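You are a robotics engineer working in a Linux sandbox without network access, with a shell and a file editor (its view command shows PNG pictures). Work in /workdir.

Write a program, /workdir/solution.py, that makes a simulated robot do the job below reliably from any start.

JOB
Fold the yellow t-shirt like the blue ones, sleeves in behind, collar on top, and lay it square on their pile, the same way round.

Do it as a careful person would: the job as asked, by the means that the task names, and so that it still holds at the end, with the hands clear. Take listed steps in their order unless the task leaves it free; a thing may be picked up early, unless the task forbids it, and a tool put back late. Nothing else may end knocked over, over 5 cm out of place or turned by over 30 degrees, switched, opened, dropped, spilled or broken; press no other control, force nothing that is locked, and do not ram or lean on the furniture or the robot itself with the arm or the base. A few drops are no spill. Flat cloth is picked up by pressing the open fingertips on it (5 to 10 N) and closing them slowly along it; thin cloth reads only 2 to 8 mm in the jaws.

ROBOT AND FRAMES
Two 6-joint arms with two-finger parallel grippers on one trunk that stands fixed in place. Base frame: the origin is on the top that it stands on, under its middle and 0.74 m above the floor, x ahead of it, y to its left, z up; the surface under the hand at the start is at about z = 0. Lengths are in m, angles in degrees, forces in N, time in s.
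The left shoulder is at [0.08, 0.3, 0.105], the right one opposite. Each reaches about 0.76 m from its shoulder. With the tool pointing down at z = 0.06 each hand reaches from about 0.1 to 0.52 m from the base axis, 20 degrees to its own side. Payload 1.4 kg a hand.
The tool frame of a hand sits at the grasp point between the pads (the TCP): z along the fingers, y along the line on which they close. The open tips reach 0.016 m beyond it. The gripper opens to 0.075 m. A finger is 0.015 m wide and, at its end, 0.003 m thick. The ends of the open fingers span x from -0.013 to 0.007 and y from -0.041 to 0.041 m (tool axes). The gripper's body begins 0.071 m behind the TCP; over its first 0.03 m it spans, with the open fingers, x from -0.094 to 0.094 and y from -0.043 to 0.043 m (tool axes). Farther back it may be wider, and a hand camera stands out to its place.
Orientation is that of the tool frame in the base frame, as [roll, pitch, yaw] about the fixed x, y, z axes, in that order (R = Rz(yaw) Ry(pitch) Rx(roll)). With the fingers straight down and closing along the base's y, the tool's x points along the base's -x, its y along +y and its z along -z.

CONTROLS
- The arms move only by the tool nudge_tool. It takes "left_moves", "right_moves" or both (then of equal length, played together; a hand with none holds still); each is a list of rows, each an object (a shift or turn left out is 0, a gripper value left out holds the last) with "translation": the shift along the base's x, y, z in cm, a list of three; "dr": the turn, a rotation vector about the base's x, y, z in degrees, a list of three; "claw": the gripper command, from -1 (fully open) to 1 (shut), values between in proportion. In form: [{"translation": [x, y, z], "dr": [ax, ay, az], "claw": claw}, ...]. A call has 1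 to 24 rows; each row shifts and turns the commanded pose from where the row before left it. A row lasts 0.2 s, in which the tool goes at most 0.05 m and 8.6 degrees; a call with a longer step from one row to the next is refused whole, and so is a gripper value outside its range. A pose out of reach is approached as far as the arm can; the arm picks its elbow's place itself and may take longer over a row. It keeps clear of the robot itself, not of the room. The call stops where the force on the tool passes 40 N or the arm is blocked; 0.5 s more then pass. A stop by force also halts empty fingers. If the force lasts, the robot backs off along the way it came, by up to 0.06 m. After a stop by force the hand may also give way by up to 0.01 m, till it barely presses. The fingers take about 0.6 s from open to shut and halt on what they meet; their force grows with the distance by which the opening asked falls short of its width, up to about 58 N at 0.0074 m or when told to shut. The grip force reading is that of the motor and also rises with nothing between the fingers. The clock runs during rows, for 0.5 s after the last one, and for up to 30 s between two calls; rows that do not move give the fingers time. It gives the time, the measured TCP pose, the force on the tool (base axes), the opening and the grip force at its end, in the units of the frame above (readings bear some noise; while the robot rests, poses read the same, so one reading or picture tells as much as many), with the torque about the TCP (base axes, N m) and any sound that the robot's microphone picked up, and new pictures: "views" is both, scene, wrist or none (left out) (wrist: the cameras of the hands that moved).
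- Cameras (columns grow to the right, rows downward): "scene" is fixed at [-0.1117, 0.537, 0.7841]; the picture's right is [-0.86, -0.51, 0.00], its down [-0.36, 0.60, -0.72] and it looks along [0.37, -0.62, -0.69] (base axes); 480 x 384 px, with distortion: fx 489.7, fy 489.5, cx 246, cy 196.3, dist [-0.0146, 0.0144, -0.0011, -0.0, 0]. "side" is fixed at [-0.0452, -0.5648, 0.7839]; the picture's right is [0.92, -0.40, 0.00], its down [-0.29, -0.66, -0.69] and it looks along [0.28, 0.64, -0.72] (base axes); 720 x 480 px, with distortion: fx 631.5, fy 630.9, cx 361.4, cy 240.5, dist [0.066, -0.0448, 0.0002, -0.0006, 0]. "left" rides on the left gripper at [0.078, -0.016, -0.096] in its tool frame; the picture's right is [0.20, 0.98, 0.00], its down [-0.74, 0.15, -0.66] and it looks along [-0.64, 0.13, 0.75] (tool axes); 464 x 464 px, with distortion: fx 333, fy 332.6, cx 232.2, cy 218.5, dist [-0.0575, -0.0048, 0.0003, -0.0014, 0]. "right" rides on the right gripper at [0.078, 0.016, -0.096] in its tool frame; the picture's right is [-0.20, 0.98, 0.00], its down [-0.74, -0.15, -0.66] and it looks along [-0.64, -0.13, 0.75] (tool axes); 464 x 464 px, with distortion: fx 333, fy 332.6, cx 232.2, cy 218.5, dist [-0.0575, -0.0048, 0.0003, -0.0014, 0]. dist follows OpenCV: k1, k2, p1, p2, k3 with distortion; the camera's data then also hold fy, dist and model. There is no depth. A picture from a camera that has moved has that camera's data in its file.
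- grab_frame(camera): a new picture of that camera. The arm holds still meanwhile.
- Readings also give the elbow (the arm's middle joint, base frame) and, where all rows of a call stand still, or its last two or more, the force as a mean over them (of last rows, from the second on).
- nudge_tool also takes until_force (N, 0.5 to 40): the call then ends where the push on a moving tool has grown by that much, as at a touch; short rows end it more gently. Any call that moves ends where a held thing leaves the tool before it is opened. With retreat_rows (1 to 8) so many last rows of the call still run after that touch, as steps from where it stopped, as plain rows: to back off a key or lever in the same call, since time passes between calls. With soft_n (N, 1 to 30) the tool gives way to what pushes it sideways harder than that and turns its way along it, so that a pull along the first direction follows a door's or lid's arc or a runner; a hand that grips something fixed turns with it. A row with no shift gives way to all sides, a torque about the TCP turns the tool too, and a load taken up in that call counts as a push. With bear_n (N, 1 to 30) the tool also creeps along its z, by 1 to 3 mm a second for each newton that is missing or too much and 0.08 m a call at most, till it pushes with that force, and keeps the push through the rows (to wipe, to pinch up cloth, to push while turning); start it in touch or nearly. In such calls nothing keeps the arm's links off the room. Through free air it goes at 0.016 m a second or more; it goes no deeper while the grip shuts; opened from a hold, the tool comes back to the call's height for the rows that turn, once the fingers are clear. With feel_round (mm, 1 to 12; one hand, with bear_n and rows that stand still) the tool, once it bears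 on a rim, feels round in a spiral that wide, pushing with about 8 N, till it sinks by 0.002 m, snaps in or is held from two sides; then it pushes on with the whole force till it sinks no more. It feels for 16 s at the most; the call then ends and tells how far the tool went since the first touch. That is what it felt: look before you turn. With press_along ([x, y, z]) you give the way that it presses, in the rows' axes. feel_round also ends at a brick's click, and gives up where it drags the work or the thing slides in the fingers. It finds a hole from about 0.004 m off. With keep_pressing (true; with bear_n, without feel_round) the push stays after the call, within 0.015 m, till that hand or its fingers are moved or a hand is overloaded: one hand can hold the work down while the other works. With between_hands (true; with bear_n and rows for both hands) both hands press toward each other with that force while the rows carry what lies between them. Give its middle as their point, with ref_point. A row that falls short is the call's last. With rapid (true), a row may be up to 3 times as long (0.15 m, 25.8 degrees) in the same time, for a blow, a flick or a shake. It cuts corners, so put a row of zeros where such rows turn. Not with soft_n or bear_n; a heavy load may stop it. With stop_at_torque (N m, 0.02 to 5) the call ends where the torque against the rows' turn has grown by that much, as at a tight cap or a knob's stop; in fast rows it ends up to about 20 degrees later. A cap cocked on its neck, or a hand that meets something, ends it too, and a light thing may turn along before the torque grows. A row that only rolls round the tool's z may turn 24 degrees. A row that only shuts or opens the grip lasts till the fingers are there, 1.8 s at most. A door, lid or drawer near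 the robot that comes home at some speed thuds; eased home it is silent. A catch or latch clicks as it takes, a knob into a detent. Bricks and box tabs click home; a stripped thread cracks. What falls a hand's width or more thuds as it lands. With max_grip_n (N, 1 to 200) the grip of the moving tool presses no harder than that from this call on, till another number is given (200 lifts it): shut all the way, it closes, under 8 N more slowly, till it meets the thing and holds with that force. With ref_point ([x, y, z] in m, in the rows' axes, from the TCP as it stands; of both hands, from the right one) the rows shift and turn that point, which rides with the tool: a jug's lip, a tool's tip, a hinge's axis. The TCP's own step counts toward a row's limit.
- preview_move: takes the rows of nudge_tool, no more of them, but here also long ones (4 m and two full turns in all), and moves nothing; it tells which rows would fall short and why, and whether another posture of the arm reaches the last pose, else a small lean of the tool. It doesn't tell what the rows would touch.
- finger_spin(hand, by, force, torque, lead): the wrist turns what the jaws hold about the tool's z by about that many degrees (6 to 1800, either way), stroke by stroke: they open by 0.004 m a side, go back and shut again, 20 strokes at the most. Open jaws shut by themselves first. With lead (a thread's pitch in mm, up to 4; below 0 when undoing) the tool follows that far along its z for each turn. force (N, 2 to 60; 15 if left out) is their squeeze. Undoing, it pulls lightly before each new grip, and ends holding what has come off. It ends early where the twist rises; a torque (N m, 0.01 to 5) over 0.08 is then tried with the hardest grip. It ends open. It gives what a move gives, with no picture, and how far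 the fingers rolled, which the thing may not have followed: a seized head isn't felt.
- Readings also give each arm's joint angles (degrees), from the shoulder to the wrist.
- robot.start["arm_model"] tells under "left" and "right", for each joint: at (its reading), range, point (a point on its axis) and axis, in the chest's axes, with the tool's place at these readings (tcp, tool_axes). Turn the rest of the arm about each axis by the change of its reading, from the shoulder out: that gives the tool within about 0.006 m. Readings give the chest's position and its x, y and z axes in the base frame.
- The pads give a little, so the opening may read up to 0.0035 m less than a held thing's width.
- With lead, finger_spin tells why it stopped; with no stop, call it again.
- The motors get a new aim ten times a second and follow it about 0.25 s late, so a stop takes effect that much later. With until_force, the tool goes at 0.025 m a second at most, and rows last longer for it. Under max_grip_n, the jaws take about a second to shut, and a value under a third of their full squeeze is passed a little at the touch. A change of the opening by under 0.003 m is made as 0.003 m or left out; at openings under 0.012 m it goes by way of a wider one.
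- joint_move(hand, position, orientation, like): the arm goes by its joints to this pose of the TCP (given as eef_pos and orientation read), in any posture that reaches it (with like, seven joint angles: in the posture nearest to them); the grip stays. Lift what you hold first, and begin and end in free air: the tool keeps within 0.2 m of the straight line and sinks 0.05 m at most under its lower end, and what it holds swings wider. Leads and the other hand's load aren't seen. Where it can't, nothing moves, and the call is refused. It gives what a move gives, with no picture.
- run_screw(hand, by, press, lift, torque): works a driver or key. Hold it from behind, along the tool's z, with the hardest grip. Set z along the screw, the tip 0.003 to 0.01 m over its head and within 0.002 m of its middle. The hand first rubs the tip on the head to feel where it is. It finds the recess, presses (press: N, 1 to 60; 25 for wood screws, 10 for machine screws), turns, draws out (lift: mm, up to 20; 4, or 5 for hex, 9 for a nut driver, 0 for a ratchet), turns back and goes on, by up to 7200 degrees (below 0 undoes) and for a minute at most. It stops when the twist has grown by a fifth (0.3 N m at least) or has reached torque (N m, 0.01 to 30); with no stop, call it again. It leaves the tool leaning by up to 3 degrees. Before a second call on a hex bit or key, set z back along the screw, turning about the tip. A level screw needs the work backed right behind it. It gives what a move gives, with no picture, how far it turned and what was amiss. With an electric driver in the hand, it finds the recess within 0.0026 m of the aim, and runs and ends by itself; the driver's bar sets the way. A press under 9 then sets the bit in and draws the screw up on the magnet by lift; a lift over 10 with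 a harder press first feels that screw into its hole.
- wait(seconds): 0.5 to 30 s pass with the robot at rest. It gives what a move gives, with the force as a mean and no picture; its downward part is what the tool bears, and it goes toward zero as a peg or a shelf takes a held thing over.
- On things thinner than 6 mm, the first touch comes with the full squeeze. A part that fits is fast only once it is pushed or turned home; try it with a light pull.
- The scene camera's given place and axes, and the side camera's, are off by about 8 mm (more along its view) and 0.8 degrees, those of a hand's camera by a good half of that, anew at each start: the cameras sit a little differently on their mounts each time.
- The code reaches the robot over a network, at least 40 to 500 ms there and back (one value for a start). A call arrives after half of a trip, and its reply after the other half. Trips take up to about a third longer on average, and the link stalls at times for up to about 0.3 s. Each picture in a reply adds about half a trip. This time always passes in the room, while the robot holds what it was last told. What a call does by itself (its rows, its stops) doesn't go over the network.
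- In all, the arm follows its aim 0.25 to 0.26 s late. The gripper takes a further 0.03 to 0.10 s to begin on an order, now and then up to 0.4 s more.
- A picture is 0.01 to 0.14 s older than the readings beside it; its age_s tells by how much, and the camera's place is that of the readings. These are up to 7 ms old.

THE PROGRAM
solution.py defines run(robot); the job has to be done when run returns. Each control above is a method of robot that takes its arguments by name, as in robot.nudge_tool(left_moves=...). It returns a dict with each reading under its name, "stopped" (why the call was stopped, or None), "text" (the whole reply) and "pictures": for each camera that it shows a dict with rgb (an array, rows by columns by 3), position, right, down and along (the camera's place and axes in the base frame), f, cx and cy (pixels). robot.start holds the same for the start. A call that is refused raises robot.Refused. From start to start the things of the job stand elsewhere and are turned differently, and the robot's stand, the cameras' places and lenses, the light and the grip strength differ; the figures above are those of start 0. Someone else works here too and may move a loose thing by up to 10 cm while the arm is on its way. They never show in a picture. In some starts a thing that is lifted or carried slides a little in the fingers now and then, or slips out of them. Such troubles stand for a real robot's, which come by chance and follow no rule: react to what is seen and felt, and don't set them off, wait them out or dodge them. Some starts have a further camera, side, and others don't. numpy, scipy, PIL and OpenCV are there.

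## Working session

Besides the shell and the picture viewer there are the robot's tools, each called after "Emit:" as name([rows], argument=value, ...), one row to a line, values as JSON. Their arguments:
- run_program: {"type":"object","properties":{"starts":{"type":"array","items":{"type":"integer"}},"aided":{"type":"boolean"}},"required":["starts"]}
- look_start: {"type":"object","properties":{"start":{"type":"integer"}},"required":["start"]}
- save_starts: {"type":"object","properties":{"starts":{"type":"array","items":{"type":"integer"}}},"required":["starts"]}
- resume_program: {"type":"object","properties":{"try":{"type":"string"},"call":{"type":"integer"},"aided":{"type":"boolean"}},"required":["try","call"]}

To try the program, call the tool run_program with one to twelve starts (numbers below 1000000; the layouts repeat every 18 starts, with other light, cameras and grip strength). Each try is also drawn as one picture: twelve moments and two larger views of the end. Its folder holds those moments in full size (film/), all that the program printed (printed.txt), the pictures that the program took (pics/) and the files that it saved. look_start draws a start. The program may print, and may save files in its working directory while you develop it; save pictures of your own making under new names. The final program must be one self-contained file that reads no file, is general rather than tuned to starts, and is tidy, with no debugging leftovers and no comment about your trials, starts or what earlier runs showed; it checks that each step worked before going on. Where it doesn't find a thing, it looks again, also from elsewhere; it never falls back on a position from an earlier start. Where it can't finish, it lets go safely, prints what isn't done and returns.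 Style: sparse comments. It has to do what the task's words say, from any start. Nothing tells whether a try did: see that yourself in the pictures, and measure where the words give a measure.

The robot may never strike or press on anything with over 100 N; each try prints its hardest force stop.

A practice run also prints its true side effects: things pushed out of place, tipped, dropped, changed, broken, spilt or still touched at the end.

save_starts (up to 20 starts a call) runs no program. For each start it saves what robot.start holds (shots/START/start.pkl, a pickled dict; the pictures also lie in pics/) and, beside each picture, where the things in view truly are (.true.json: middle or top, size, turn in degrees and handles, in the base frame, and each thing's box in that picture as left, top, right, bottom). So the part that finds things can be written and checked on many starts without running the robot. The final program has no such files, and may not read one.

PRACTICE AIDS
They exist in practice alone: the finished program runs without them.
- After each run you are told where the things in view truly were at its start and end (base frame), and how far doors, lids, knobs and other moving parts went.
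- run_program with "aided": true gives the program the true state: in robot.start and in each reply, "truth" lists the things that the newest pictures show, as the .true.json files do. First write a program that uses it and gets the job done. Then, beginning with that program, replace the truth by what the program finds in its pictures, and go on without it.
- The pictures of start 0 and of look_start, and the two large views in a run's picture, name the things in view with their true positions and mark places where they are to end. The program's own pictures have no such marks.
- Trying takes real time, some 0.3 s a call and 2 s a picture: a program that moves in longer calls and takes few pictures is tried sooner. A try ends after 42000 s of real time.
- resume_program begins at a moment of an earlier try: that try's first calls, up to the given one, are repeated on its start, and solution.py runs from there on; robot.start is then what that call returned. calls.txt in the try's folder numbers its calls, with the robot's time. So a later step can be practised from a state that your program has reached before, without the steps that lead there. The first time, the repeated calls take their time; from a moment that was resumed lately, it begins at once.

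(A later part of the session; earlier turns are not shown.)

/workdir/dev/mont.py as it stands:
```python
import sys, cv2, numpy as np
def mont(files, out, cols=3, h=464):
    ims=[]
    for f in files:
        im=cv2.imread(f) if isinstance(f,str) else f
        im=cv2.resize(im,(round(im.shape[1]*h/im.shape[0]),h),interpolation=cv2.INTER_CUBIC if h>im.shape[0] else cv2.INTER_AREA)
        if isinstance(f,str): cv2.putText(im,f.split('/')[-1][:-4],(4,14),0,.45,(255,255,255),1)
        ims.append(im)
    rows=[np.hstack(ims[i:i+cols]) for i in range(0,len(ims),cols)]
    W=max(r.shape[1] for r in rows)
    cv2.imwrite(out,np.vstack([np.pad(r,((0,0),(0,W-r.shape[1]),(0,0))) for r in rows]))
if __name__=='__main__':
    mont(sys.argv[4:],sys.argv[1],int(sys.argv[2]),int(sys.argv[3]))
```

```bash
cd /workdir; cat src/d_rig.py; cat dev/x7.py dev/common.py
```

```text
# The robot. Postures are kept as true joint angles; the calibrated errors are taken off when commanding.

OPEN, READY, SHUT = -1., -.2, 1.
BITE = .025
# Ways of letting go: the fingers' lean, their opening, and how far they then move out and up.
SWEEP, SHORT_SWEEP, WITHDRAW = (0, READY, .04, .002), (0, .1, .035, .004), (.55, .25, .035, .02)


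class Grasp:
    """A pinch at the cloth's edge, with one finger outside it and one on it. Given a level, it presses no deeper."""

    def __init__(self, edge, inward, level=None, creep=.005, wider=0.):
        self.edge, self.inward, self.level = edge, inward, level
        self.slack, self.thickness, self.claw = 0., .0008, READY - wider / .0375
        self.opened, self.pinched, self.held = (edge + (t + wider / 2) * inward for t in (.009, .009 + creep, BITE))


def rows_between(Q):
    """Shifts and turns of both hands from each posture to the next."""
    poses = [forward(h, Q[:, 6 * i:6 * i + 6]) for i, h in enumerate(HANDS)]
    return (np.array([np.diff(p, axis=0) for p, _, _ in poses]),
            np.array([Rot.from_matrix(R[1:] @ R[:-1].transpose(0, 2, 1)).as_rotvec(degrees=True) for _, R, _ in poses]))


def moves(Q, claws):
    return {h + '_moves': [dict(translation=(100 * d).tolist(), dr=w.tolist(), claw=float(np.clip(c, -1, 1)))
                           for d, w, c in zip(*rows)] for h, *rows in zip(HANDS, *rows_between(Q), np.transpose(claws))}


class Rig:
    def __init__(self, robot):
        self.robot, self.reply = robot, robot.start
        self.errors = {h: np.zeros(15) for h in HANDS}
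        self.claws = np.full(2, OPEN)
        self.pile, self.marks, self.adrift, self.margin = None, None, False, MARGIN
        self.sync()
        self.lookouts = [self.overhead_postures(h) for h in HANDS]

    def offsets(self):
        return np.concatenate([JOINT_DOUBT * self.errors[h][:6] for h in HANDS])

    def readings(self):
        return np.concatenate([np.delete(self.reply[h + '_joint angles'], 2) for h in HANDS])

    def sync(self):
        self.commanded = self.readings()

    def posture(self):
        return self.commanded + self.offsets()

    def shift(self, h):
        return .004 * self.errors[h][6:9]

    def ground(self, p, spread=0.):
        """Height of what lies within `spread` of the places p, with a soft edge."""
        if self.pile is None:
            return 0 * p[..., 0]
        return Pile.HEIGHT * np.clip((spread - self.pile.outside(p)) / (.003 + .6 * spread) + .5, 0, 1)

    def skim(self, p):
        """The place p, raised where open fingers would brush the pile."""
        return at(p, max(p[2], (Pile.HEIGHT + .018) * np.clip((.06 - self.pile.outside(p)) / .012, 0, 1)))

    def hazard(self, edge, inward):
        """From 0 to 1 as the fingers of a pinch come near the pile's side or near other things."""
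        room = np.array([self.pile.outside(edge + t * inward) for t in (-.014, .01, .031)])
        astride = np.minimum(hinge(.036 - room.min(0)), hinge(room.max(0) + .028)) / .012
        return np.maximum(astride.clip(0, 1), lookup(self.clutter, edge))

    def play(self, steps, views='none'):
        """Runs steps of (posture, claws, metres a row, least rows). False if the robot stopped on the way."""
        Q, claws = [self.commanded], [self.claws]
        for goal, grip, pace, count in steps:
            while True:
                part = np.linspace(Q[-1], goal - self.offsets(), count + 1)
                shifts, turns = rows_between(part)
                if dist(shifts, 0).max() <= pace and dist(turns, 0).max() <= 8.5:
                    break
                count += 1
            Q += list(part[1:])
            claws += list(np.linspace(claws[-1], claws[-1] if grip is None else grip, count + 1)[1:])
        for first in range(0, len(Q) - 1, 24):
            last = min(first + 24, len(Q) - 1)
            self.reply = self.robot.nudge_tool(views=views if last == len(Q) - 1 else 'none',
                                               **moves(np.array(Q[first:last + 1]), claws[first + 1:last + 1]))
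            self.commanded, self.claws = Q[last], claws[last]
            short = 'out of reach' in self.reply['text']
            if short or self.reply['stopped']:
                self.margin = min(self.margin + .003 * short, .021)
                self.sync()
                self.adrift = True
                return False
        return True

    def route(self, goal, claws=None):
        return [(q, claws, .049, 1) for q in transit(self, self.posture(), goal)]

    def pose_for_pictures(self, goal):
        return self.play(self.route(goal, [OPEN, OPEN]) + [(goal, None, .01, 2)], views='wrist')

    def let_go(self):
        """Opens both hands and lifts them clear."""
        self.play([(self.posture(), [OPEN, OPEN], .02, 1)])
        for wider in (.008, .016, .03):
            q = self.posture()
            keys = {h: np.array([key(at(p, max(p[2], .12)))]) for h, p in zip(HANDS, tips(q))}
            if self.play([(refine(self, q[None], keys, (q, None), wider=wider)[0][0], None, .025, 1)]):
                break

    def reset(self):
        """After a stop the commanded pose is in doubt, so it is set anew."""
        for i, h in enumerate(HANDS):
            q = self.commanded[6 * i:6 * i + 6]
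            p, R, _ = forward(h, q)
            try:
                self.reply = self.robot.joint_move(hand=h, position=p.tolist(), like=np.insert(q, 2, 0).tolist(),
                                                   orientation=Rot.from_matrix(R).as_euler('xyz', True).tolist())
            except self.robot.Refused:
                continue
        self.adrift = False

    def stops(self, h, grasp, path, release):
        """Place, jaw direction, kind of key and lean of one hand, from above its pinch to above its release."""
        z = press = grasp.level
        if z is None:
            z = self.ground(grasp.held)
            press = z - np.clip(.05 * dist(grasp.edge, foot(h)[:2]), .01, .02)
        a, b, (lean, _, out, up) = grasp.opened, grasp.pinched, release
        *way, (last, inward) = [(self.skim(p), jaws) for p, jaws in path]
        away = self.skim(last - at(out * inward, -up))
        pinch = [(at(a, z + .09), LOOSE), (at(a, z + .028), PINCH), (at(a, press + .004), PINCH), (at(b, press), PINCH),
                 (at(b, z + .022), LOOSE)]
        parting = [(last, RELEASE), (last - at(.004 * inward), RELEASE), (away, LOOSE), (away + .09 * UP, LOOSE)]
        stops = ([(p, grasp.inward, kind) for p, kind in pinch] + [(*stop, LOOSE) for stop in way]
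                 + [(p, inward, kind) for p, kind in parting])
        return [(*stop, at(lean * inward) * (i > len(stops) - 6)) for i, stop in enumerate(stops)]

    def plan(self, grasps, path, release):
        """Postures for pinching the cloth, taking it along the path and letting go. None if the arms can't."""
        if any(g.level is None and self.hazard(g.edge, g.inward) >= 1 for g in grasps.values()):
            return None
        stops = {h: self.stops(h, g, [stop[h] for stop in path], release) for h, g in grasps.items()}
        places = np.array([[stop[0] - self.shift(h) for stop in stops[h]] for h in stops])
        close = len(grasps) == 2 and dist(*places[:, 3]) < .18
        towards, weights = close * unit(places[::-1] - places), SIDE_BY_SIDE if close else APART
        places[:, 5:] -= .004 * towards[:, 5:]
        keys = {h: [key(p, jaws, weights[kind], lean + .3 * d - UP)
                    for (_, jaws, kind, lean), p, d in zip(stops[h], places[i], towards[i])] for i, h in enumerate(stops)}
        Q, keys, cost = solve(self, keys, np.arange(5, 4 + len(path)), close)
        keys = np.array([keys[h] for h in grasps])
        p, R = map(np.array, zip(*(forward(h, q)[:2] for h, q in zip(HANDS, np.split(Q, 2, 1)) if h in grasps)))
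        got, wanted, twist = aimed(p, R, keys), keys[..., :3], angle(R[..., 1]) - angle(keys[..., 3:5])
        twist = abs(wrap(twist - twist[:, 3:4]))
        miss, strain = dist(got, wanted).max(0), abs(dist(got[0], got[-1]) - dist(wanted[0], wanted[-1]))[5:-2]
        faults = (miss[[2, 3, -4]].max() / .007, miss.max() / .04, strain.max() / (.012 if close else .025),
                  abs(R[:, 3, 2, 1]).max() / .13, leaning(R[:, 3]).max() / .63, abs(np.diff(Q, axis=0)).max() / 60,
                  1.1 - 100 * clearance(self, between(Q)), twist.max() / 2, close * twist[:, -4].max() / .8)
        log('plan', {h: (g.edge, np.degrees(angle(g.inward)).round().item()) for h, g in grasps.items()}, 'cost %.0f' % cost, 'faults', np.round(faults, 2), 'at', miss.argmax(), 'OK' if max(faults) < 1 else 'NO')
        return Q if max(faults) < 1 else None

    def handle(self, grasps, Q, release, pace, turn_back):
        """Carries out a plan. Gives the hands that kept their hold to the end, or None if a pinch caught nothing."""
        hands, ready = tuple(grasps), [grasps[h].claw if h in grasps else OPEN for h in HANDS]
        shut, opened = ([c if h in hands else OPEN for h in HANDS] for c in (SHUT, release[1]))
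        pinched = (self.play(self.route(Q[0], ready) + [(Q[1], None, .04, 1)])
                   and self.play([(Q[2], None, .015, 1), (Q[3], shut, .01, 5), (Q[3] + .05 * (Q[4] - Q[3]), None, .01, 2),
                                  (Q[4], None, .02, 1)]))
        if not pinched or self.holding(grasps) != hands:
            log('MISSED')
            self.let_go()
            return None
        way = [(q, None, pace, 1) for q in Q[5:-4]] + [(Q[-4], None, .02, 2)]
        parting = [(Q[-3], opened, .01, 3), (Q[-2], None, .014, 1), (Q[-1], None, .04, 1)]
        if self.play(way):
            self.margin = MARGIN
            if not self.play(parting):
                self.let_go()
            return hands
        log('LOST')
        kept = self.holding(grasps)
        done = dist(tips(Q[5:-3]), tips(self.posture())).sum(-1).argmin()
        self.claws = np.where([h in kept for h in HANDS], SHUT, OPEN)
        back = [(q, None, pace, 1) for q in Q[done + 4:3:-1]]
        if not self.play(back if turn_back else way[done + 1:] + parting) or turn_back:
            self.let_go()
        return kept if kept != hands else ()

    def holding(self, grasps):
        return tuple(h for h, g in grasps.items() if g.thickness < self.reply[h + '_opening'] < .02)

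    def view(self, name):
        if name not in self.reply['pictures']:
            self.reply = self.robot.grab_frame(camera=name)
        view = View(name, self.reply)
        view.eye, view.axes = view.corrected(np.zeros(6), self.errors[name])
        if self.marks:
            register(view, self.marks, self.errors[name])
        return view

    def overhead_postures(self, h):
        """Postures in which the hand's camera looks down from high up, with that camera's place and axes."""
        Q = np.array([(a, b, c, 80, d, e) for a, (b, c), d, e in product(
            range(-50, 61, 10), ((-38, 86), (-26, 82), (-12, 76), (3, 66), (17, 50)), range(42, 139, 8),
            (-108, -75, 75, 108))])
        view = View(h, self.robot.start)
        p0, R0, _ = forward(h, view.joints)
        p, R, joints = forward(h, Q)
        eyes, axes = p + R @ ((view.eye - p0) @ R0), view.axes @ R0 @ R.transpose(0, 2, 1)
        parts = balls(h, p, R, joints)
        good = (eyes[:, 2] > .42) & (axes[:, 2, 2] < -.8) & (gaps_to_body(parts).min(-1) > .03)
        return Q[good], eyes[good], axes[good], parts[good], view

    def best_lookout(self, points, earlier):
        """The pair of overhead postures that adds most to what has been seen of the points."""
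        ranked, now = [], self.posture().reshape(2, 6)
        counts = sum(lookup(v.overhead()[1], points) for v in earlier) + np.zeros(len(points))
        for (Q, eyes, axes, parts, view), q in zip(self.lookouts, now):
            d = at(points) - eyes[:, None]
            X = d @ axes.transpose(0, 2, 1)
            uv = (X[..., :2] / X[..., 2:].clip(.05) * view.lens[0] + view.lens[2:]).astype(int).clip(0, 463)
            free = np.pad(cv2.erode(view.open, np.ones((21, 21), np.uint8))[10:-10, 10:-10], 10)
            shown = free[uv[..., 1], uv[..., 0]] * (-unit(d)[..., 2])
            effort = abs(Q - q).max(-1) / 5000 + sum(hinge(.1 - dist(eyes, v.eye)) for v in earlier)
            top = np.argsort(effort - (shown / (1 + counts)).mean(-1))[:90]
            ranked.append((Q[top], shown[top], parts[top], effort[top]))
        (Qa, a, parts_a, effort_a), (Qb, b, parts_b, effort_b) = ranked
        worth = (1 - np.exp(-1.5 * (counts + a[:, None] + b))).mean(-1) - effort_a[:, None] - effort_b
        worth -= gaps_between(parts_a[:, None], parts_b).min(-1) < .05
        i, j = np.unravel_index(worth.argmax(), worth.shape)
        return np.r_[Qa[i], Qb[j]]

    def look(self, region, earlier=()):
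        """Two pictures from above that show as much as they can of the region."""
        stride = max(1, int(np.sqrt(region.sum() / 500)))
        points = GRID[::stride, ::stride][region[::stride, ::stride]]
        for _ in range(3):
            if self.pose_for_pictures(self.best_lookout(points, earlier)):
                break
        views = [self.view(h) for h in HANDS]
        if self.adrift:
            self.reset()
        return views

    def survey(self):
        """Calibrates the arms and cameras, and finds the table and the pile."""
        views = [View(name, self.robot.start) for name in self.robot.start['pictures']]
        region = (dist(GRID, (.25, 0)) < .45) & (GRID[..., 0] > .06) & (GRID[..., 0] < .62)
        above = self.look(region)
        above += self.look(region, above)
        for y, jaws in ((.17, (1, .3)), (.2, (-.7, 1))):
            keys = {h: [key((.27, y * s, .2), (jaws[0], jaws[1] * s), lean=(0, .35 * s, -1))] for h, s in SIDE.items()}
            self.pose_for_pictures(solve(self, keys)[0][0])
            views += [self.view(h) for h in HANDS]
        self.errors = calibrate(views + above)
        self.marks = [np.concatenate(part) for part in zip(*map(landmarks, above))]
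        self.table = table_top(views + above)
        self.clutter = morph(clutter(views + above), cv2.MORPH_DILATE, .03)
        for tries in range(4):
            pile = Pile(above, self.table)
            log('PILE score %.2f shown %.2f' % (pile.score, pile.shown), pile.middle, pile.way)
            if pile.score > .38 - .05 * tries and pile.shown > .95 - .08 * tries:
                self.pile = pile
                return above
            above += self.look(morph(pile.mask, cv2.MORPH_DILATE, .12) if pile.mask.any() else self.table, above)
        raise Unfinished('the pile of blue t-shirts was not found')


CAP = 130 * 60
STRICT = 1.25
VARIANT = dict(half=(WITHDRAW, SHORT_SWEEP)[START // 18 % 2], span=.022, drag=.03, lift=.09)


def timed(perform):
    def call(job, *a, **kw):
        if time.time() - T0 > CAP + 1800 * getattr(job, 'folding', 0):
            raise Unfinished('time')
        return perform(job, *a, **kw)
    return call


def marked(f, value):
    def call(job, *a):
        job.folding = value
        return f(job, *a)
    return call


def alternating(f):
    def call(job, *a):
        job.sides = getattr(job, 'sides', START) + 1
        VARIANT.update(lift=(.07, .14)[job.sides % 2])
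        return f(job, *a)
    return call


def again(f):
    def call(job):
        f(job)
        log('ON PILE OK')
        print('neat at', job.moves)
        if time.time() - T0 < CAP - 3000 and 'f_start' not in os.getcwd():
            raise Untidy('practice')
    return call


Job.perform, Job.fold_in_half, Job.spread = timed(Job.perform), marked(Job.fold_in_half, 1), marked(Job.spread, 0)
Job.draw_out, Job.inspect = alternating(Job.draw_out), again(Job.inspect)


def run(robot):
    guarded(Job(Spy(robot)).work)


def report(job, box, *more):
    pile = job.rig.pile
    log('PACKET', pile.frame.own(box.middle), box.size, 'turn %.0f filled %.2f jut %.3f crooked %.3f wrinkles %.0f' % (np.degrees(wrap(angle(box.way) - angle(pile.way))), box.filled, box.jut, box.crooked, 1000 * job.shape.wrinkles),
        'rough %.2f' % box.roughness(PACKET), *more, 'print', job.shape.print is not None and box.frame.own(job.shape.print))


def note(job, views, shape):
    job.count = getattr(job, 'count', -1) + 1
    t = true_shirt(job.rig)
    log('NOTE', job.count, 'views', len(views), 'hidden', shape.hidden.sum(), 'cpu %.0f' % time.process_time(), t and (t['lies_open'], t['top_z']))
    dump('step%d' % job.count, job.rig, views, anchors=job.anchors, released=job.released, centre=shape.middle, clutter=np.packbits(job.rig.clutter), all=job.rig.reply.get('truth'),
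         grasps=job.grasps and {h: (g.edge, g.inward) for h, g in job.grasps.items()})


def restored(robot, run, n, height=None):
    def views_of(d):
        V = []
        for x in d['views']:
            v = View.__new__(View); v.__dict__.update(x); v.rgb = cv2.imdecode(x['rgb'], 1); v.open = np.unpackbits(x['open'])[:v.rgb[..., 0].size].reshape(v.rgb.shape[:2]); V.append(v)
        return V
    folder = '/workdir/runs/%s_start%d/' % (run, START)
    d = pickle.load(open(folder + 'step%d.pkl' % n, 'rb'))
    job = Job(Spy(robot)); rig = job.rig; V = views_of(d)
    log('resumed off by', abs(rig.commanded - d['commanded']).max())
    rig.errors, rig.commanded = d['errors'], d['commanded']
    rig.table, rig.clutter = (np.unpackbits(d[k])[:GRID[..., 0].size].reshape(GRID.shape[:2]) > 0 for k in ('table', 'clutter'))
    rig.pile = Pile.__new__(Pile); rig.pile.middle, rig.pile.way = d['pile'][:2]; rig.pile.frame = upright(*d['pile'][:2])
    rig.marks = [np.concatenate(part) for part in zip(*map(landmarks, V[:2] + views_of(pickle.load(open(folder + 'step0.pkl', 'rb')))[:4]))]
    job.room, job.released, job.anchors = Room(rig), d['released'], d['anchors']
    job.shape = Shape(rig, V, height); job.place = job.shape.middle
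    note(job, V, job.shape)
    return job


def guarded(f, *a):
    try:
        f(*a)
        print('done')
    except (Unfinished, Untidy) as why:
        print(why)
    except Exception:
        import traceback
        log(traceback.format_exc())
        print(traceback.format_exc()[-300:])
```

```bash
cd /workdir; python3 dev/ops.py 023 288 290 299 302 296 2>&1 | cut -c1-900; cat dev/ops.py
```

```text
== 288 L0 0: a027 r10.? |1: a047 r7.8? TIPS2 |2: a068 r6.8? SIDE PAIR2 |3: a045 r8.0? |4: a046 r7.9? TIPS |5: a053 r7.1? TIPS2 |6: a075 r4.8? SIDE |7: a100 r2.0^ SIDE |8: a105 r1.6^ SIDE |9: a087 r3.8 SIDE |10: a097 r2.5 SIDE |11: a100 r2.0 PULLh |12: a110 r0.9 fc172/139 PULLs PULLh PULLs PULLh SIDE |13: a108 r1.1 fc156/147 FOLD |14: FOLD |15: B1.38 X |16: a056 r6.8? PAIR |17: a036 r9.0? TIPS |18: a047 r7.9? TIPS2 |19: a074 r6.8? SIDE |20: a089 r3.3^ SIDE
== 290 L2 0: a028 r10.? MISSED |1: a028 r10.? |2: a057 r7.2? PAIR TIPS2 |3: a068 r5.7? SIDE |4: a062 r7.5? SIDE |5: a101 r1.9 PULLs PULLh SIDE PAIR2 |6: a108 r1.2 PULLs |7: a107 r1.2 PULLs |8: a112 r0.8 fc175/99 FOLD |9: FOLD X |10: a082 r4.0? SIDE |11: a099 r2.0^ SIDE |12: a089 r4.4? SIDE |13: a098 r3.4 SIDE |14: a097 r2.3 PULLs |15: a094 r2.6 PULLs
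== 299 L11 0: a027 r10.? |1: a041 r8.5? TIPS2 no1 |2: a069 r5.5? SIDE |3: a107 r1.5 PULLs SIDE |4: a111 r1.2 PULLs PULLh PULLs SIDE |5: a106 r1.5 PULLh |6: a112 r1.0 fc133/79 PULLs PULLh PULLs SIDE |7: a112 r0.7 fc102/79 PULLs PULLh SIDE |8: a108 r1.1 fc102/79 FOLD |9: FOLD |10: B1.71 X |11: a059 r6.5? PAIR |12: a054 r7.1^ TIPS2 |13: a056 r6.8? |14: a050 r7.5? TIPS |15: a043 r8.2? TIPS2 |16: a073 r6.4? SIDE |17: a097 r2.2 PULLs PULLh |18: a104 r1.5 PULLs PULLh PULLs SIDE |19: a105 r1.4 PULLs
== 302 L14 0: a027 r10.? |1: a047 r7.9? TIPS2 |2: a084 r4.2? SIDE |3: a112 r1.0 PULLs |4: a115 r0.7 fc88/70 FOLD no2 |5: FOLD MISSED |6: FOLD MISSED |7: FOLD MISSED |8: FOLD MISSED |9: FOLD X |10: a075 r6.1? SIDE PAIR2 |11: a051 r7.4? |12: a040 r8.6? TIPS2 |13: a071 r6.5? SIDE |14: a100 r2.0^ SIDE |15: a108 r1.6 PULLs |16: a113 r1.6 PULLs |17: a114 r1.3 PULLs |18: a112 r1.4 SIDE |19: a109 r1.3 PULLs |20: a115 r1.1 PULLs |21: a116 r0.8 fc111/70 FOLD no4 |22: FOLD |23: B1.07 TOW no2 |24: B1.10 HALF |25: P147/188 r1.04 CARRY fold MISSED |26: P147/185 r1.05 CARRY fold |27: P174/177 r0.74 mis0.37 NEAT
== 296 L8 0: a027 r10.? |1: a045 r8.0? TIPS2 |2: a067 r5.6? SIDE |3: a112 r0.7 fc59/71 FOLD |4: FOLD |5: B0.47 TOW |6: B0.65 HALF no1 |7: P161/184 r0.73 CARRY collar MISSED |8: P161/178 r0.90 CARRY fold |9: P19/184 r0.77 mis0.88 NEAT  |10: a037 r8.9^ MIDDLE |11: a019 r11.? TIPS |12: a052 r7.4? TIPS2 |13: a058 r6.6? SIDE |14: a098 r2.2^ SIDE |15: a109 r1.0 PULLs |16: a110 r0.9 fc103/71 FOLD |17: FOLD |18: B1.13 TOW |19: B1.05 TOW |20: B1.09 X no11 |21: a052 r7.9?
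import sys,re
run=sys.argv[1]
for s in sys.argv[2:]:
    L=open(f'/workdir/runs/{run}_start{s}/log.txt').read().split('NOTE ')[1:]; out=[]
    for b in L:
        o=[b.split()[0]+':']
        for l in b.split('\n'):
            w=l.replace('[',' ').replace(']',' ').split()
            if not w: continue
            if w[0]=='LIE': o.append('a%s r%s%s'%(w[2][2:],w[10][:3],{'-1':'','0':'?','1':'^'}[w[-1]]))
            elif w[0]=='BOX': o.append('B%s'%w[-1])
            elif w[0]=='PACKET': o.append('P%s/%s r%s%s'%(w[3][2:],w[4][2:],w[w.index('rough')+1],' mis'+w[w.index('mis')+1] if 'mis' in w else ''))
            elif w[0] in('SIDE','PULL','PAIR','TIPS','MIDDLE','TOW','HALF','CARRY','MISSED','LOST') and 'BY' not in w or l.startswith('FOLD SIDE'):
                t=w[0]+({'hem':'h','cuf':'s'}[l.split("('")[1][:3]] if w[0]=='PULL' else '')
                if o[-1]!=t: o.append(t)
            elif w[0]=='LAY' and float(w[2])>0: o[-1]+='2'
            elif w[0]=='BY' and 'CARRY' in ' '.join(o): o.append(w[1])
            elif w[0]=='FOLDING': o.append('fc%.0f/%.0f'%(float(w[2]),float(w[3])))
            elif w[0]=='UNTIDY': o.append('X' if 'practice' not in l else '')
            elif l.startswith('ON PILE'): o.append('NEAT')
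        n=sum(l.endswith('NO') for l in b.split('\n'))
        out.append(' '.join(o)+(' no%d'%n if n else ''))
    print('==',s,'L%d'%(int(s)%18),' |'.join(out))
```

```bash
cd /workdir; cat dev/c57.py; grep -n -A12 "NOTE 4 " runs/023_start302/log.txt | cut -c1-260; sed -n '/NOTE 5 /,/NOTE 10 /p' runs/023_start302/log.txt | cut -c1-260
```

```text
"""side folds in the frame of the flat shirt"""
exec(open('/workdir/dev/use.py').read())
import re
run=sys.argv[1]; H=int(sys.argv[2]); ims=[]; S=H/.46
for a in sys.argv[3:]:
    s,_,which=a.partition(':'); L=open(f'/workdir/runs/{run}_start{s}/log.txt').read().split('NOTE ')[1:]
    firsts=[n for n in range(len(L)) if 'FOLD SIDE' in L[n] and 'LIE' in L[n]]
    for n in ([firsts[int(i)] for i in which.split(',')] if which else firsts):
        m=re.search(r'at \[\s*(\S+)\s+(\S+?)\s*\] (\S+)',[l for l in L[n].split('\n') if l.startswith('LIE')][0]); o=np.array([float(m[1]),float(m[2])]); v=heading(np.radians(float(m[3]))); u=-across(v); k=n
        while k<len(L):
            W=int(S*(.5 if k==n else .38 if k==n+1 else .27))
            f=lambda p:tuple((np.array([(np.array(p[:2])-o)@u,-(np.array(p[:2])-o)@v])*S+(W/2,H/2)).round().astype(int).tolist())
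            M=cv2.getAffineTransform(np.float32([px(o),px(o+.2*u),px(o+.2*v)]),np.float32([f(o),f(o+.2*u),f(o+.2*v)]))
            rig,V,e=undump(f'/workdir/runs/{run}_start{s}/step{k}.pkl'); im=cv2.warpAffine(show(fused(V,rig.ground(GRID)+(.005 if k==n else .01))),M,(W,H),flags=cv2.INTER_CUBIC)
            for x in (-.087,.087): cv2.line(im,f(o+x*u-.3*v),f(o+x*u+.3*v),(255,255,255),1)
            if k>n:
                for p in e['released']: cv2.circle(im,f(p),3,(0,0,255),-1)
            more='FOLD SIDE' in L[k]
            if more and k+1<len(L):
                for g in pickle.load(open(f'/workdir/runs/{run}_start{s}/step{k+1}.pkl','rb'))['grasps'].values(): cv2.arrowedLine(im,f(g[0]),f(g[0]+.03*g[1]),(255,0,0),2)
            t=e['truth']
            if t:
                for p in t['own_corners']: cv2.circle(im,f(p),3,(255,0,255),1)
                cv2.circle(im,f(t['neck']),3,(0,200,0),-1)
            cv2.putText(im,'%s.%d'%(s,k),(3,14),0,.5,(255,255,255),1); ims.append(im); k+=1
            if not more: break
T=int(os.environ.get('T',1560)); rows=[[]]
for im in ims:
    if sum(x.shape[1] for x in rows[-1])+im.shape[1]>T: rows.append([])
    rows[-1].append(im)
cv2.imwrite('/workdir/v/a.png',np.vstack([np.pad(np.hstack(r),((0,0),(0,T-sum(x.shape[1] for x in r)),(0,0))) for r in rows]))
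65:NOTE 4 views 4 hidden 0 cpu 95 (0.95, 0.073)
66-LIE area 0.115 error 6.7 flap 0.01 wrinkles 29 rough 0.79 size [0.991 0.991] at [0.339 0.186] 65.0 print False face -1
67-FOLDING COST 88.48719518772302 70.03479499124572
68-plan {'left': (array([0.582, 0.182]), 162.0), 'right': (array([ 0.384, -0.038]), 129.0)} cost 16 faults [0.01 0.01 0.   0.04 0.67 0.21 0.02 0.13 0.  ] at 18 OK
69-plan {'left': (array([0.198, 0.382]), -49.0), 'right': (array([0.142, 0.084]), -1.0)} cost 6 faults [0.   0.01 0.   0.   0.16 0.19 0.02 0.03 0.  ] at 0 OK
70-HALVING -0.18 cost 63
71-BY collar -1 cost 25
72-plan {'left': (array([ 0.232, -0.196]), 65.0), 'right': (array([ 0.118, -0.144]), 65.0)} cost 486 faults [0.32 0.23 0.58 0.3  0.68 0.28 0.67 0.49 1.22] at 20 NO
73-BY collar -1 cost 25
74-plan {'left': (array([ 0.229, -0.195]), 65.0), 'right': (array([ 0.12 , -0.145]), 65.0)} cost 509 faults [0.36 0.27 0.68 0.34 0.68 0.28 0.69 0.5  1.24] at 20 NO
75-BY fold 1 cost 49
76-plan {'left': (array([ 0.315, -0.026]), -115.0), 'right': (array([0.193, 0.03 ]), -115.0)} cost 328 faults [0.07 0.14 0.06 0.18 0.73 0.31 0.43 0.26 0.33] at 35 OK
77-plan {'left': (array([0.281, 0.211]), -115.0), 'right': (array([0.396, 0.159]), -115.0)} cost 216 faults [0.08 0.11 0.04 0.39 0.76 0.33 0.53 0.3  0.63] at 17 OK
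NOTE 5 views 4 hidden 0 cpu 164 (0.65, 0.065)
FOLLOW [ 0.018 -0.007] turn -0.03 misfit 0.88
FOLD SIDE -1 [array([-0.138,  0.018]), array([-0.213,  0.312])]
plan {'left': (array([0.204, 0.368]), -32.0), 'right': (array([0.158, 0.068]), 1.0)} cost 5 faults [ 0.    0.01  0.    0.    0.09  0.19 -0.08  0.02  0.  ] at 0 OK
  2347 + 26s t=290.2 n=24 l [0.218 0.356 0.153] F[ 1 -2  2] op 0.0453 0 r [0.163 0.064 0.11 ] F[ 0 -4 -1] op 0.0449 0 
  2374 +  5s t=291.3 n=2 l [0.22  0.36  0.091] F[ 0 -1  2] op 0.0453 0 r [0.163 0.071 0.053] F[-1 -4 -1] op 0.0449 0 
  2378 + 78s t=294.4 n=12 l [0.223 0.355 0.075] F[-2 -1 -4] op 0.0000 41 r [0.172 0.069 0.031] F[1 5 0] op 0.0030 38 
MISSED
  2457 + 29s t=295.7 n=1 l [0.224 0.355 0.076] F[ 0  1 -2] op 0.0750 0 r [0.171 0.069 0.033] F[ 0  1 -1] op 0.0745 0 
  2486 + 25s t=297.2 n=4 l [0.223 0.356 0.132] F[1 1 0] op 0.0750 0 r [0.17  0.069 0.127] F[ 0  2 -1] op 0.0745 0 
  2511 + 14s t=303.0 n=24 l [0.258 0.132 0.381] F[ 1  1 -4] op 0.0750 0 r [ 0.222 -0.117  0.435] F[1 2 2] op 0.0745 0 
  2526 +  4s t=304.0 n=2 l [0.258 0.132 0.381] F[ 1  0 -2] op 0.0750 0 r [ 0.222 -0.117  0.435] F[1 0 1] op 0.0745 0 
  2532 +  9s t=307.4 n=8 l [0.154 0.116 0.414] F[2 2 3] op 0.0750 0 r [0.231 0.024 0.374] F[-5 -1 -5] op 0.0745 0 
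PILE score 0.37  moved [0.004 0.002] turn 1
NOTE 6 views 4 hidden 0 cpu 171 (0.65, 0.064)
FOLLOW [-0.004 -0.005] turn 0.03 misfit 0.21
FOLD SIDE -1 [array([-0.129,  0.014]), array([-0.199,  0.297])]
plan {'left': (array([0.211, 0.351]), -31.0), 'right': (array([0.156, 0.064]), 3.0)} cost 5 faults [0.   0.01 0.   0.   0.1  0.2  0.   0.02 0.  ] at 0 OK
  2548 + 25s t=319.1 n=24 l [0.225 0.337 0.15 ] F[ 1 -1  2] op 0.0453 0 r [0.164 0.064 0.114] F[0 1 3] op 0.0453 0 
  2573 +  4s t=320.2 n=2 l [0.225 0.34  0.089] F[-1  0  0] op 0.0453 0 r [0.162 0.068 0.053] F[1 1 2] op 0.0453 0 
  2577 + 67s t=323.3 n=12 l [0.229 0.337 0.078] F[ 0  1 -3] op 0.0000 0 r [0.17  0.067 0.033] F[1 4 0] op 0.0039 43 
MISSED
  2645 + 27s t=324.8 n=1 l [0.23  0.337 0.078] F[ 0  0 -2] op 0.0750 0 r [0.169 0.066 0.034] F[ 1  2 -1] op 0.0747 0 
  2671 +  6s t=326.2 n=4 l [0.228 0.337 0.131] F[ 0  0 -2] op 0.0750 0 r [0.168 0.063 0.127] F[0 2 0] op 0.0747 0 
  2677 + 12s t=332.0 n=24 l [0.224 0.098 0.384] F[1 1 2] op 0.0750 0 r [ 0.222 -0.117  0.434] F[2 0 1] op 0.0747 0 
  2690 +  4s t=333.0 n=2 l [0.224 0.098 0.384] F[0 0 0] op 0.0750 0 r [ 0.222 -0.117  0.434] F[1 1 2] op 0.0747 0 
  2695 + 10s t=336.6 n=8 l [0.315 0.123 0.382] F[ 0 -1 -2] op 0.0750 0 r [0.232 0.025 0.374] F[-2 -1 -3] op 0.0747 0 
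PILE score 0.38  moved [-0.002  0.   ] turn 1
NOTE 7 views 4 hidden 0 cpu 180 (0.66, 0.059)
FOLLOW [-0.005 -0.008] turn 0.03 misfit 0.15
FOLD SIDE -1 [array([-0.132,  0.03 ]), array([-0.181,  0.321])]
plan {'left': (array([0.235, 0.362]), -54.0), 'right': (array([0.15, 0.08]), -7.0)} cost 5 faults [0.   0.01 0.   0.   0.15 0.19 0.04 0.03 0.  ] at 17 OK
  2710 + 24s t=347.1 n=24 l [0.246 0.347 0.149] F[3 0 3] op 0.0451 0 r [0.157 0.078 0.115] F[ 1 -1  1] op 0.0449 0 
  2734 +  4s t=348.2 n=2 l [0.249 0.35  0.089] F[0 0 1] op 0.0451 0 r [0.155 0.08  0.054] F[0 0 2] op 0.0449 0 
  2739 + 58s t=351.3 n=12 l [0.248 0.345 0.076] F[-1  0 -2] op 0.0000 0 r [0.163 0.076 0.029] F[ 0  1 -2] op 0.0039 53 
MISSED
  2797 + 21s t=352.6 n=1 l [0.249 0.345 0.077] F[-1 -1 -1] op 0.0750 0 r [0.161 0.077 0.033] F[ 0  0 -1] op 0.0750 0 
  2817 +  3s t=354.0 n=4 l [0.249 0.346 0.131] F[-2  0 -4] op 0.0750 0 r [0.163 0.075 0.128] F[ 0 -1 -2] op 0.0750 0 
  2821 + 11s t=359.9 n=24 l [0.226 0.098 0.381] F[ 1  2 -4] op 0.0750 0 r [ 0.225 -0.117  0.43 ] F[ 1  1 -1] op 0.0750 0 
  2832 +  3s t=360.8 n=2 l [0.226 0.098 0.382] F[1 1 0] op 0.0750 0 r [ 0.225 -0.117  0.43 ] F[0 0 1] op 0.0750 0 
  2836 +  7s t=364.3 n=8 l [0.317 0.123 0.384] F[-1  0 -2] op 0.0750 0 r [0.23  0.026 0.376] F[-1 -2 -3] op 0.0750 0 
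PILE score 0.43  moved [ 0.003 -0.001] turn 0
NOTE 8 views 4 hidden 0 cpu 187 (0.65, 0.057)
FOLLOW [-0.005 -0.008] turn 0.03 misfit 0.13
FOLD SIDE -1 [array([-0.128,  0.058]), array([-0.205,  0.304])]
plan {'left': (array([0.204, 0.357]), -36.0), 'right': (array([0.156, 0.103]), -13.0)} cost 5 faults [0.   0.01 0.   0.   0.27 0.18 0.03 0.02 0.  ] at 0 OK
  2850 + 24s t=375.9 n=24 l [0.219 0.348 0.091] F[ 0 -1  2] op 0.0455 0 r [0.161 0.101 0.052] F[-2 -6 -2] op 0.0451 0 
  2873 + 58s t=379.2 n=13 l [0.222 0.346 0.077] F[-1  0 -2] op 0.0000 14 r [0.171 0.102 0.035] F[1 4 1] op 0.0044 8 
MISSED
  2931 + 25s t=380.5 n=1 l [0.222 0.346 0.078] F[-1  0 -2] op 0.0745 0 r [0.169 0.1   0.036] F[1 2 0] op 0.0745 0 
  2957 +  3s t=381.9 n=4 l [0.22  0.343 0.135] F[-2  0 -3] op 0.0745 0 r [0.169 0.099 0.126] F[-1 -5 -3] op 0.0745 0 
  2960 + 13s t=387.7 n=24 l [0.222 0.099 0.379] F[ 0  1 -2] op 0.0745 0 r [ 0.256 -0.068  0.409] F[ 0  1 -1] op 0.0745 0 
  2974 +  8s t=391.0 n=7 l [0.318 0.123 0.385] F[-2 -1 -2] op 0.0745 0 r [0.233 0.027 0.375] F[-2 -1 -2] op 0.0745 0 
PILE score 0.40  moved [-0.003  0.001] turn -1
NOTE 9 views 4 hidden 0 cpu 195 (0.64, 0.052)
FOLLOW [-0.002 -0.001] turn 0.01 misfit 0.17
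FOLD SIDE -1 [array([-0.209,  0.297])]
UNTIDY a side is not folded in
  2984 +  9s t=395.7 n=8 l [0.255 0.13  0.388] F[2 1 2] op 0.0745 0 r [ 0.293 -0.105  0.41 ] F[1 0 1] op 0.0745 0 
  2995 +  9s t=399.1 n=7 l [0.156 0.118 0.412] F[0 2 2] op 0.0745 0 r [ 0.167 -0.077  0.417] F[ 1 -1  2] op 0.0745 0 
PILE score 0.36  moved [0. 0.] turn 0
NOTE 10 views 4 hidden 0 cpu 199 (0.64, 0.052)
```

```bash
cd /workdir; export OMP_NUM_THREADS=1 OPENBLAS_NUM_THREADS=1; cat dev/use.py; cat dev/c46.py; cat dev/c56.py
```

```text
import glob,sys,pickle,json,time,os
for f in sorted(glob.glob('/workdir/src/[a-y]*.py')): exec(compile(open(f).read(),f,'exec'))
sys.path.insert(0,'/workdir/dev')
from mont import mont
np.set_printoptions(suppress=True,linewidth=190,precision=3)
def show(im): return np.ascontiguousarray(im[::-1,::-1,::-1])
def px(p): return (np.array(GRID.shape[1::-1])-1-cells(p)[...,::-1]).round().astype(np.int32)
def edge(im,mask,col):
    cv2.drawContours(im,cv2.findContours(np.ascontiguousarray(mask[::-1,::-1]).astype(np.uint8),cv2.RETR_LIST,cv2.CHAIN_APPROX_NONE)[0],-1,col,1)
def truth(s):
    T={}
    for c in ('side','scene','left','right'):
        try:
            for t in json.load(open(f'/workdir/shots/{s}/pics/000_{c}.true.json'))['things']: T[(t['name'],tuple(t['centre']))]=t
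        except Exception: pass
    return list(T.values())
def true_pile(s): return max([t for t in truth(s) if 'blue' in t['name']],key=lambda t:t['centre'][2])
def undump(f):
    d=pickle.load(open(f,'rb')); V=[]
    for x in d['views']:
        v=View.__new__(View); v.__dict__.update(x); v.rgb=cv2.imdecode(x['rgb'],1); v.open=np.unpackbits(x['open'])[:v.rgb[...,0].size].reshape(v.rgb.shape[:2]); V.append(v)
        if v.name in HANDS: v.backlash=backlash(v.name,v.joints)
    rig=Rig.__new__(Rig); rig.errors=d['errors']; rig.table=np.unpackbits(d['table'])[:GRID[...,0].size].reshape(GRID.shape[:2])>0
    rig.pile=Pile.__new__(Pile); rig.pile.middle,rig.pile.way=d['pile'][:2]; rig.pile.frame=upright(*d['pile'][:2])
    rig.clutter=np.unpackbits(d['clutter'])[:rig.table.size].reshape(rig.table.shape)>0 if 'clutter' in d else rig.table&False
    return rig,V,d
def fused(V,z):
    o=[v.overhead(z) for v in V]; w=[(cv2.distanceTransform(m.astype(np.uint8),2,3).clip(0,8)*(-unit(at(GRID)-v.eye)[...,2])**12)[...,None]**2 for (a,m),v in zip(o,V)]
    g=[110/np.median(a[m][:,1]) for a,m in o]
    return np.clip(sum(a*k*x for (a,m),k,x in zip(o,w,g))/(sum(w)+1e-12),0,255).astype(np.uint8)
def crop(im,c,r=.29):
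    x,y=px(np.array(c)); n=int(r/CELL); im=np.pad(im,((n,n),(n,n),(0,0))); return np.ascontiguousarray(im[y:y+2*n,x:x+2*n])
def mark(im,t):
    if t:
        for p,col in zip(t['own_corners']+[t['neck']],[(0,0,255),(0,0,255),(255,0,0),(255,0,0),(0,160,0)]): cv2.circle(im,tuple(px(np.array(p)).tolist()),3,col,-1)
"""before / after pairs in the packet's own way; after at height z with true pile"""
exec(open('/workdir/dev/use.py').read())
import re
run=sys.argv[1]; H=int(sys.argv[2]); ims=[]; R=float(os.environ.get('R',.16))
def cut(im,o,v):
    u=-across(v); M=cv2.getAffineTransform(np.float32([px(o),px(o+R*u),px(o+R*v)]),np.float32([(H/2,H/2),(H,H/2),(H/2,0)]))
    return cv2.warpAffine(im,M,(H,H),flags=cv2.INTER_CUBIC),lambda p:tuple((np.array([(p[:2]-o)@u,-(p[:2]-o)@v])/R*H/2+H/2).round().astype(int).tolist())
for a in sys.argv[3:]:
    s,ns=a.split(':'); L=open(f'/workdir/runs/{run}_start{s}/log.txt').read().split('NOTE ')
    for n in ns.split(','):
        only=n.endswith('a'); n=int(n.rstrip('a'))
        rig,V,d=undump(f'/workdir/runs/{run}_start{s}/step{n}.pkl'); G=d['grasps']; rel=d['released']
        if not only:
            rig,V,d=undump(f'/workdir/runs/{run}_start{s}/step{n-1}.pkl'); v=list(G.values())[0][1]
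            im,f=cut(show(fused(V,rig.ground(GRID)+.018)),d['centre'],v)
            for h,(e,_) in G.items(): cv2.circle(im,f(e),4,(0,0,255) if h=='left' else (255,0,0),-1)
            t=d['truth']
            if t:
                for p in t['corners']: cv2.circle(im,f(np.array(p)),3,(255,255,255),-1)
                for p in t['own_corners']: cv2.circle(im,f(np.array(p)),3,(255,0,255),1)
                cv2.circle(im,f(np.array(t['neck'])),4,(0,200,0),-1); cv2.putText(im,'top %.3f neck z %.3f'%(t['top_z'],t['neck'][2]),(3,H-5),0,.45,(255,255,255),1)
            cv2.putText(im,'%s.%d'%(s,n-1),(3,14),0,.5,(255,255,255),1); ims.append(im)
        rig,V,d=undump(f'/workdir/runs/{run}_start{s}/step{n}.pkl'); est=rig.pile; B=sorted([x for x in d['all'] or [] if 'blue' in x['name']],key=lambda x:-x['centre'][2])
        B=B or [true_pile(int(s)%18)]
        P=upright(np.array(B[0]['centre'][:2]),heading(np.radians(B[0]['yaw']+90)))
        im,f=cut(show(fused(V,.054)),P.origin,P.v); C=np.array([(-1,-1),(1,-1),(1,1),(-1,1)])*(.0875,.0985)
        cv2.polylines(im,[np.array([f(P(c)) for c in C])],True,(255,255,255),1)
        cv2.polylines(im,[np.array([f(upright(est.middle,est.way)(c)) for c in C])],True,(255,255,0),1)
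        for p,col in zip(rel,[(0,0,255),(255,0,0)]): cv2.circle(im,f(np.array(p)),4,col,-1)
        t=d['truth']; cv2.putText(im,'%s.%d'%(s,n),(3,14),0,.5,(255,255,255),1)
        if t:
            for p in t['corners']: cv2.circle(im,f(np.array(p)),3,(255,255,255),-1)
            for p in t['own_corners']: cv2.circle(im,f(np.array(p)),3,(255,0,255),1)
            cv2.circle(im,f(np.array(t['neck'])),4,(0,200,0),-1); cv2.putText(im,'top %.3f neck z %.3f'%(t['top_z'],t['neck'][2]),(3,H-5),0,.45,(255,255,255),1)
        ims.append(im)
mont(ims,'/workdir/v/a.png',int(os.environ.get('C',6)),H)
"""half folds: strip and packet in the same frame (held end at the bottom)"""
exec(open('/workdir/dev/use.py').read())
import re
run=sys.argv[1]; H=int(sys.argv[2]); ims=[]; W=int(H*.52); S=H/.56
for s in sys.argv[3:]:
    L=open(f'/workdir/runs/{run}_start{s}/log.txt').read().split('NOTE ')
    for n in range(1,len(L)-1):
        if '\nHALF\n' not in L[n] or 'MISSED' in L[n]: continue
        how=('half','0')
        rig,V,d=undump(f'/workdir/runs/{run}_start{s}/step{n}.pkl'); G=d['grasps']; v=G['left'][1]; u=-across(v); o=(G['left'][0]+G['right'][0])/2+(.18-float(how[1])/2)*v
        f=lambda p:tuple((np.array([(np.array(p[:2])-o)@u,-(np.array(p[:2])-o)@v])*S+(W/2,H/2)).round().astype(int).tolist())
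        M=cv2.getAffineTransform(np.float32([px(o),px(o+.2*u),px(o+.2*v)]),np.float32([f(o),f(o+.2*u),f(o+.2*v)]))
        for k in (n-1,n):
            rig,V,e=undump(f'/workdir/runs/{run}_start{s}/step{k}.pkl'); im=cv2.warpAffine(show(fused(V,rig.ground(GRID)+(.01 if k<n else .02))),M,(W,H),flags=cv2.INTER_CUBIC)
            cv2.line(im,(W//2,0),(W//2,H),(255,255,255),1)
            for p,c in zip([G[h][0] for h in HANDS] if k<n else d['released'],[(0,0,255),(255,0,0)]): cv2.circle(im,f(p),4,c,-1)
            t=e['truth']
            if t:
                for p in t['own_corners']: cv2.circle(im,f(p),3,(255,0,255),1)
                cv2.circle(im,f(t['neck']),3,(0,200,0),-1)
            cv2.putText(im,'%s.%d'%(s,k) if k<n else how[0]+' '+how[1],(3,14),0,.5,(255,255,255),1); ims.append(im)
C=int(os.environ.get('C',8)); ims+=[0*ims[0]]*(-len(ims)%C)
cv2.imwrite('/workdir/v/a.png',np.vstack([np.hstack(ims[i:i+C]) for i in range(0,len(ims),C)]))
```

```bash
cd /workdir; export OMP_NUM_THREADS=1 OPENBLAS_NUM_THREADS=1; python3 dev/c57.py 023 330 302:0 288 290 299
```

```text
(no output)
```

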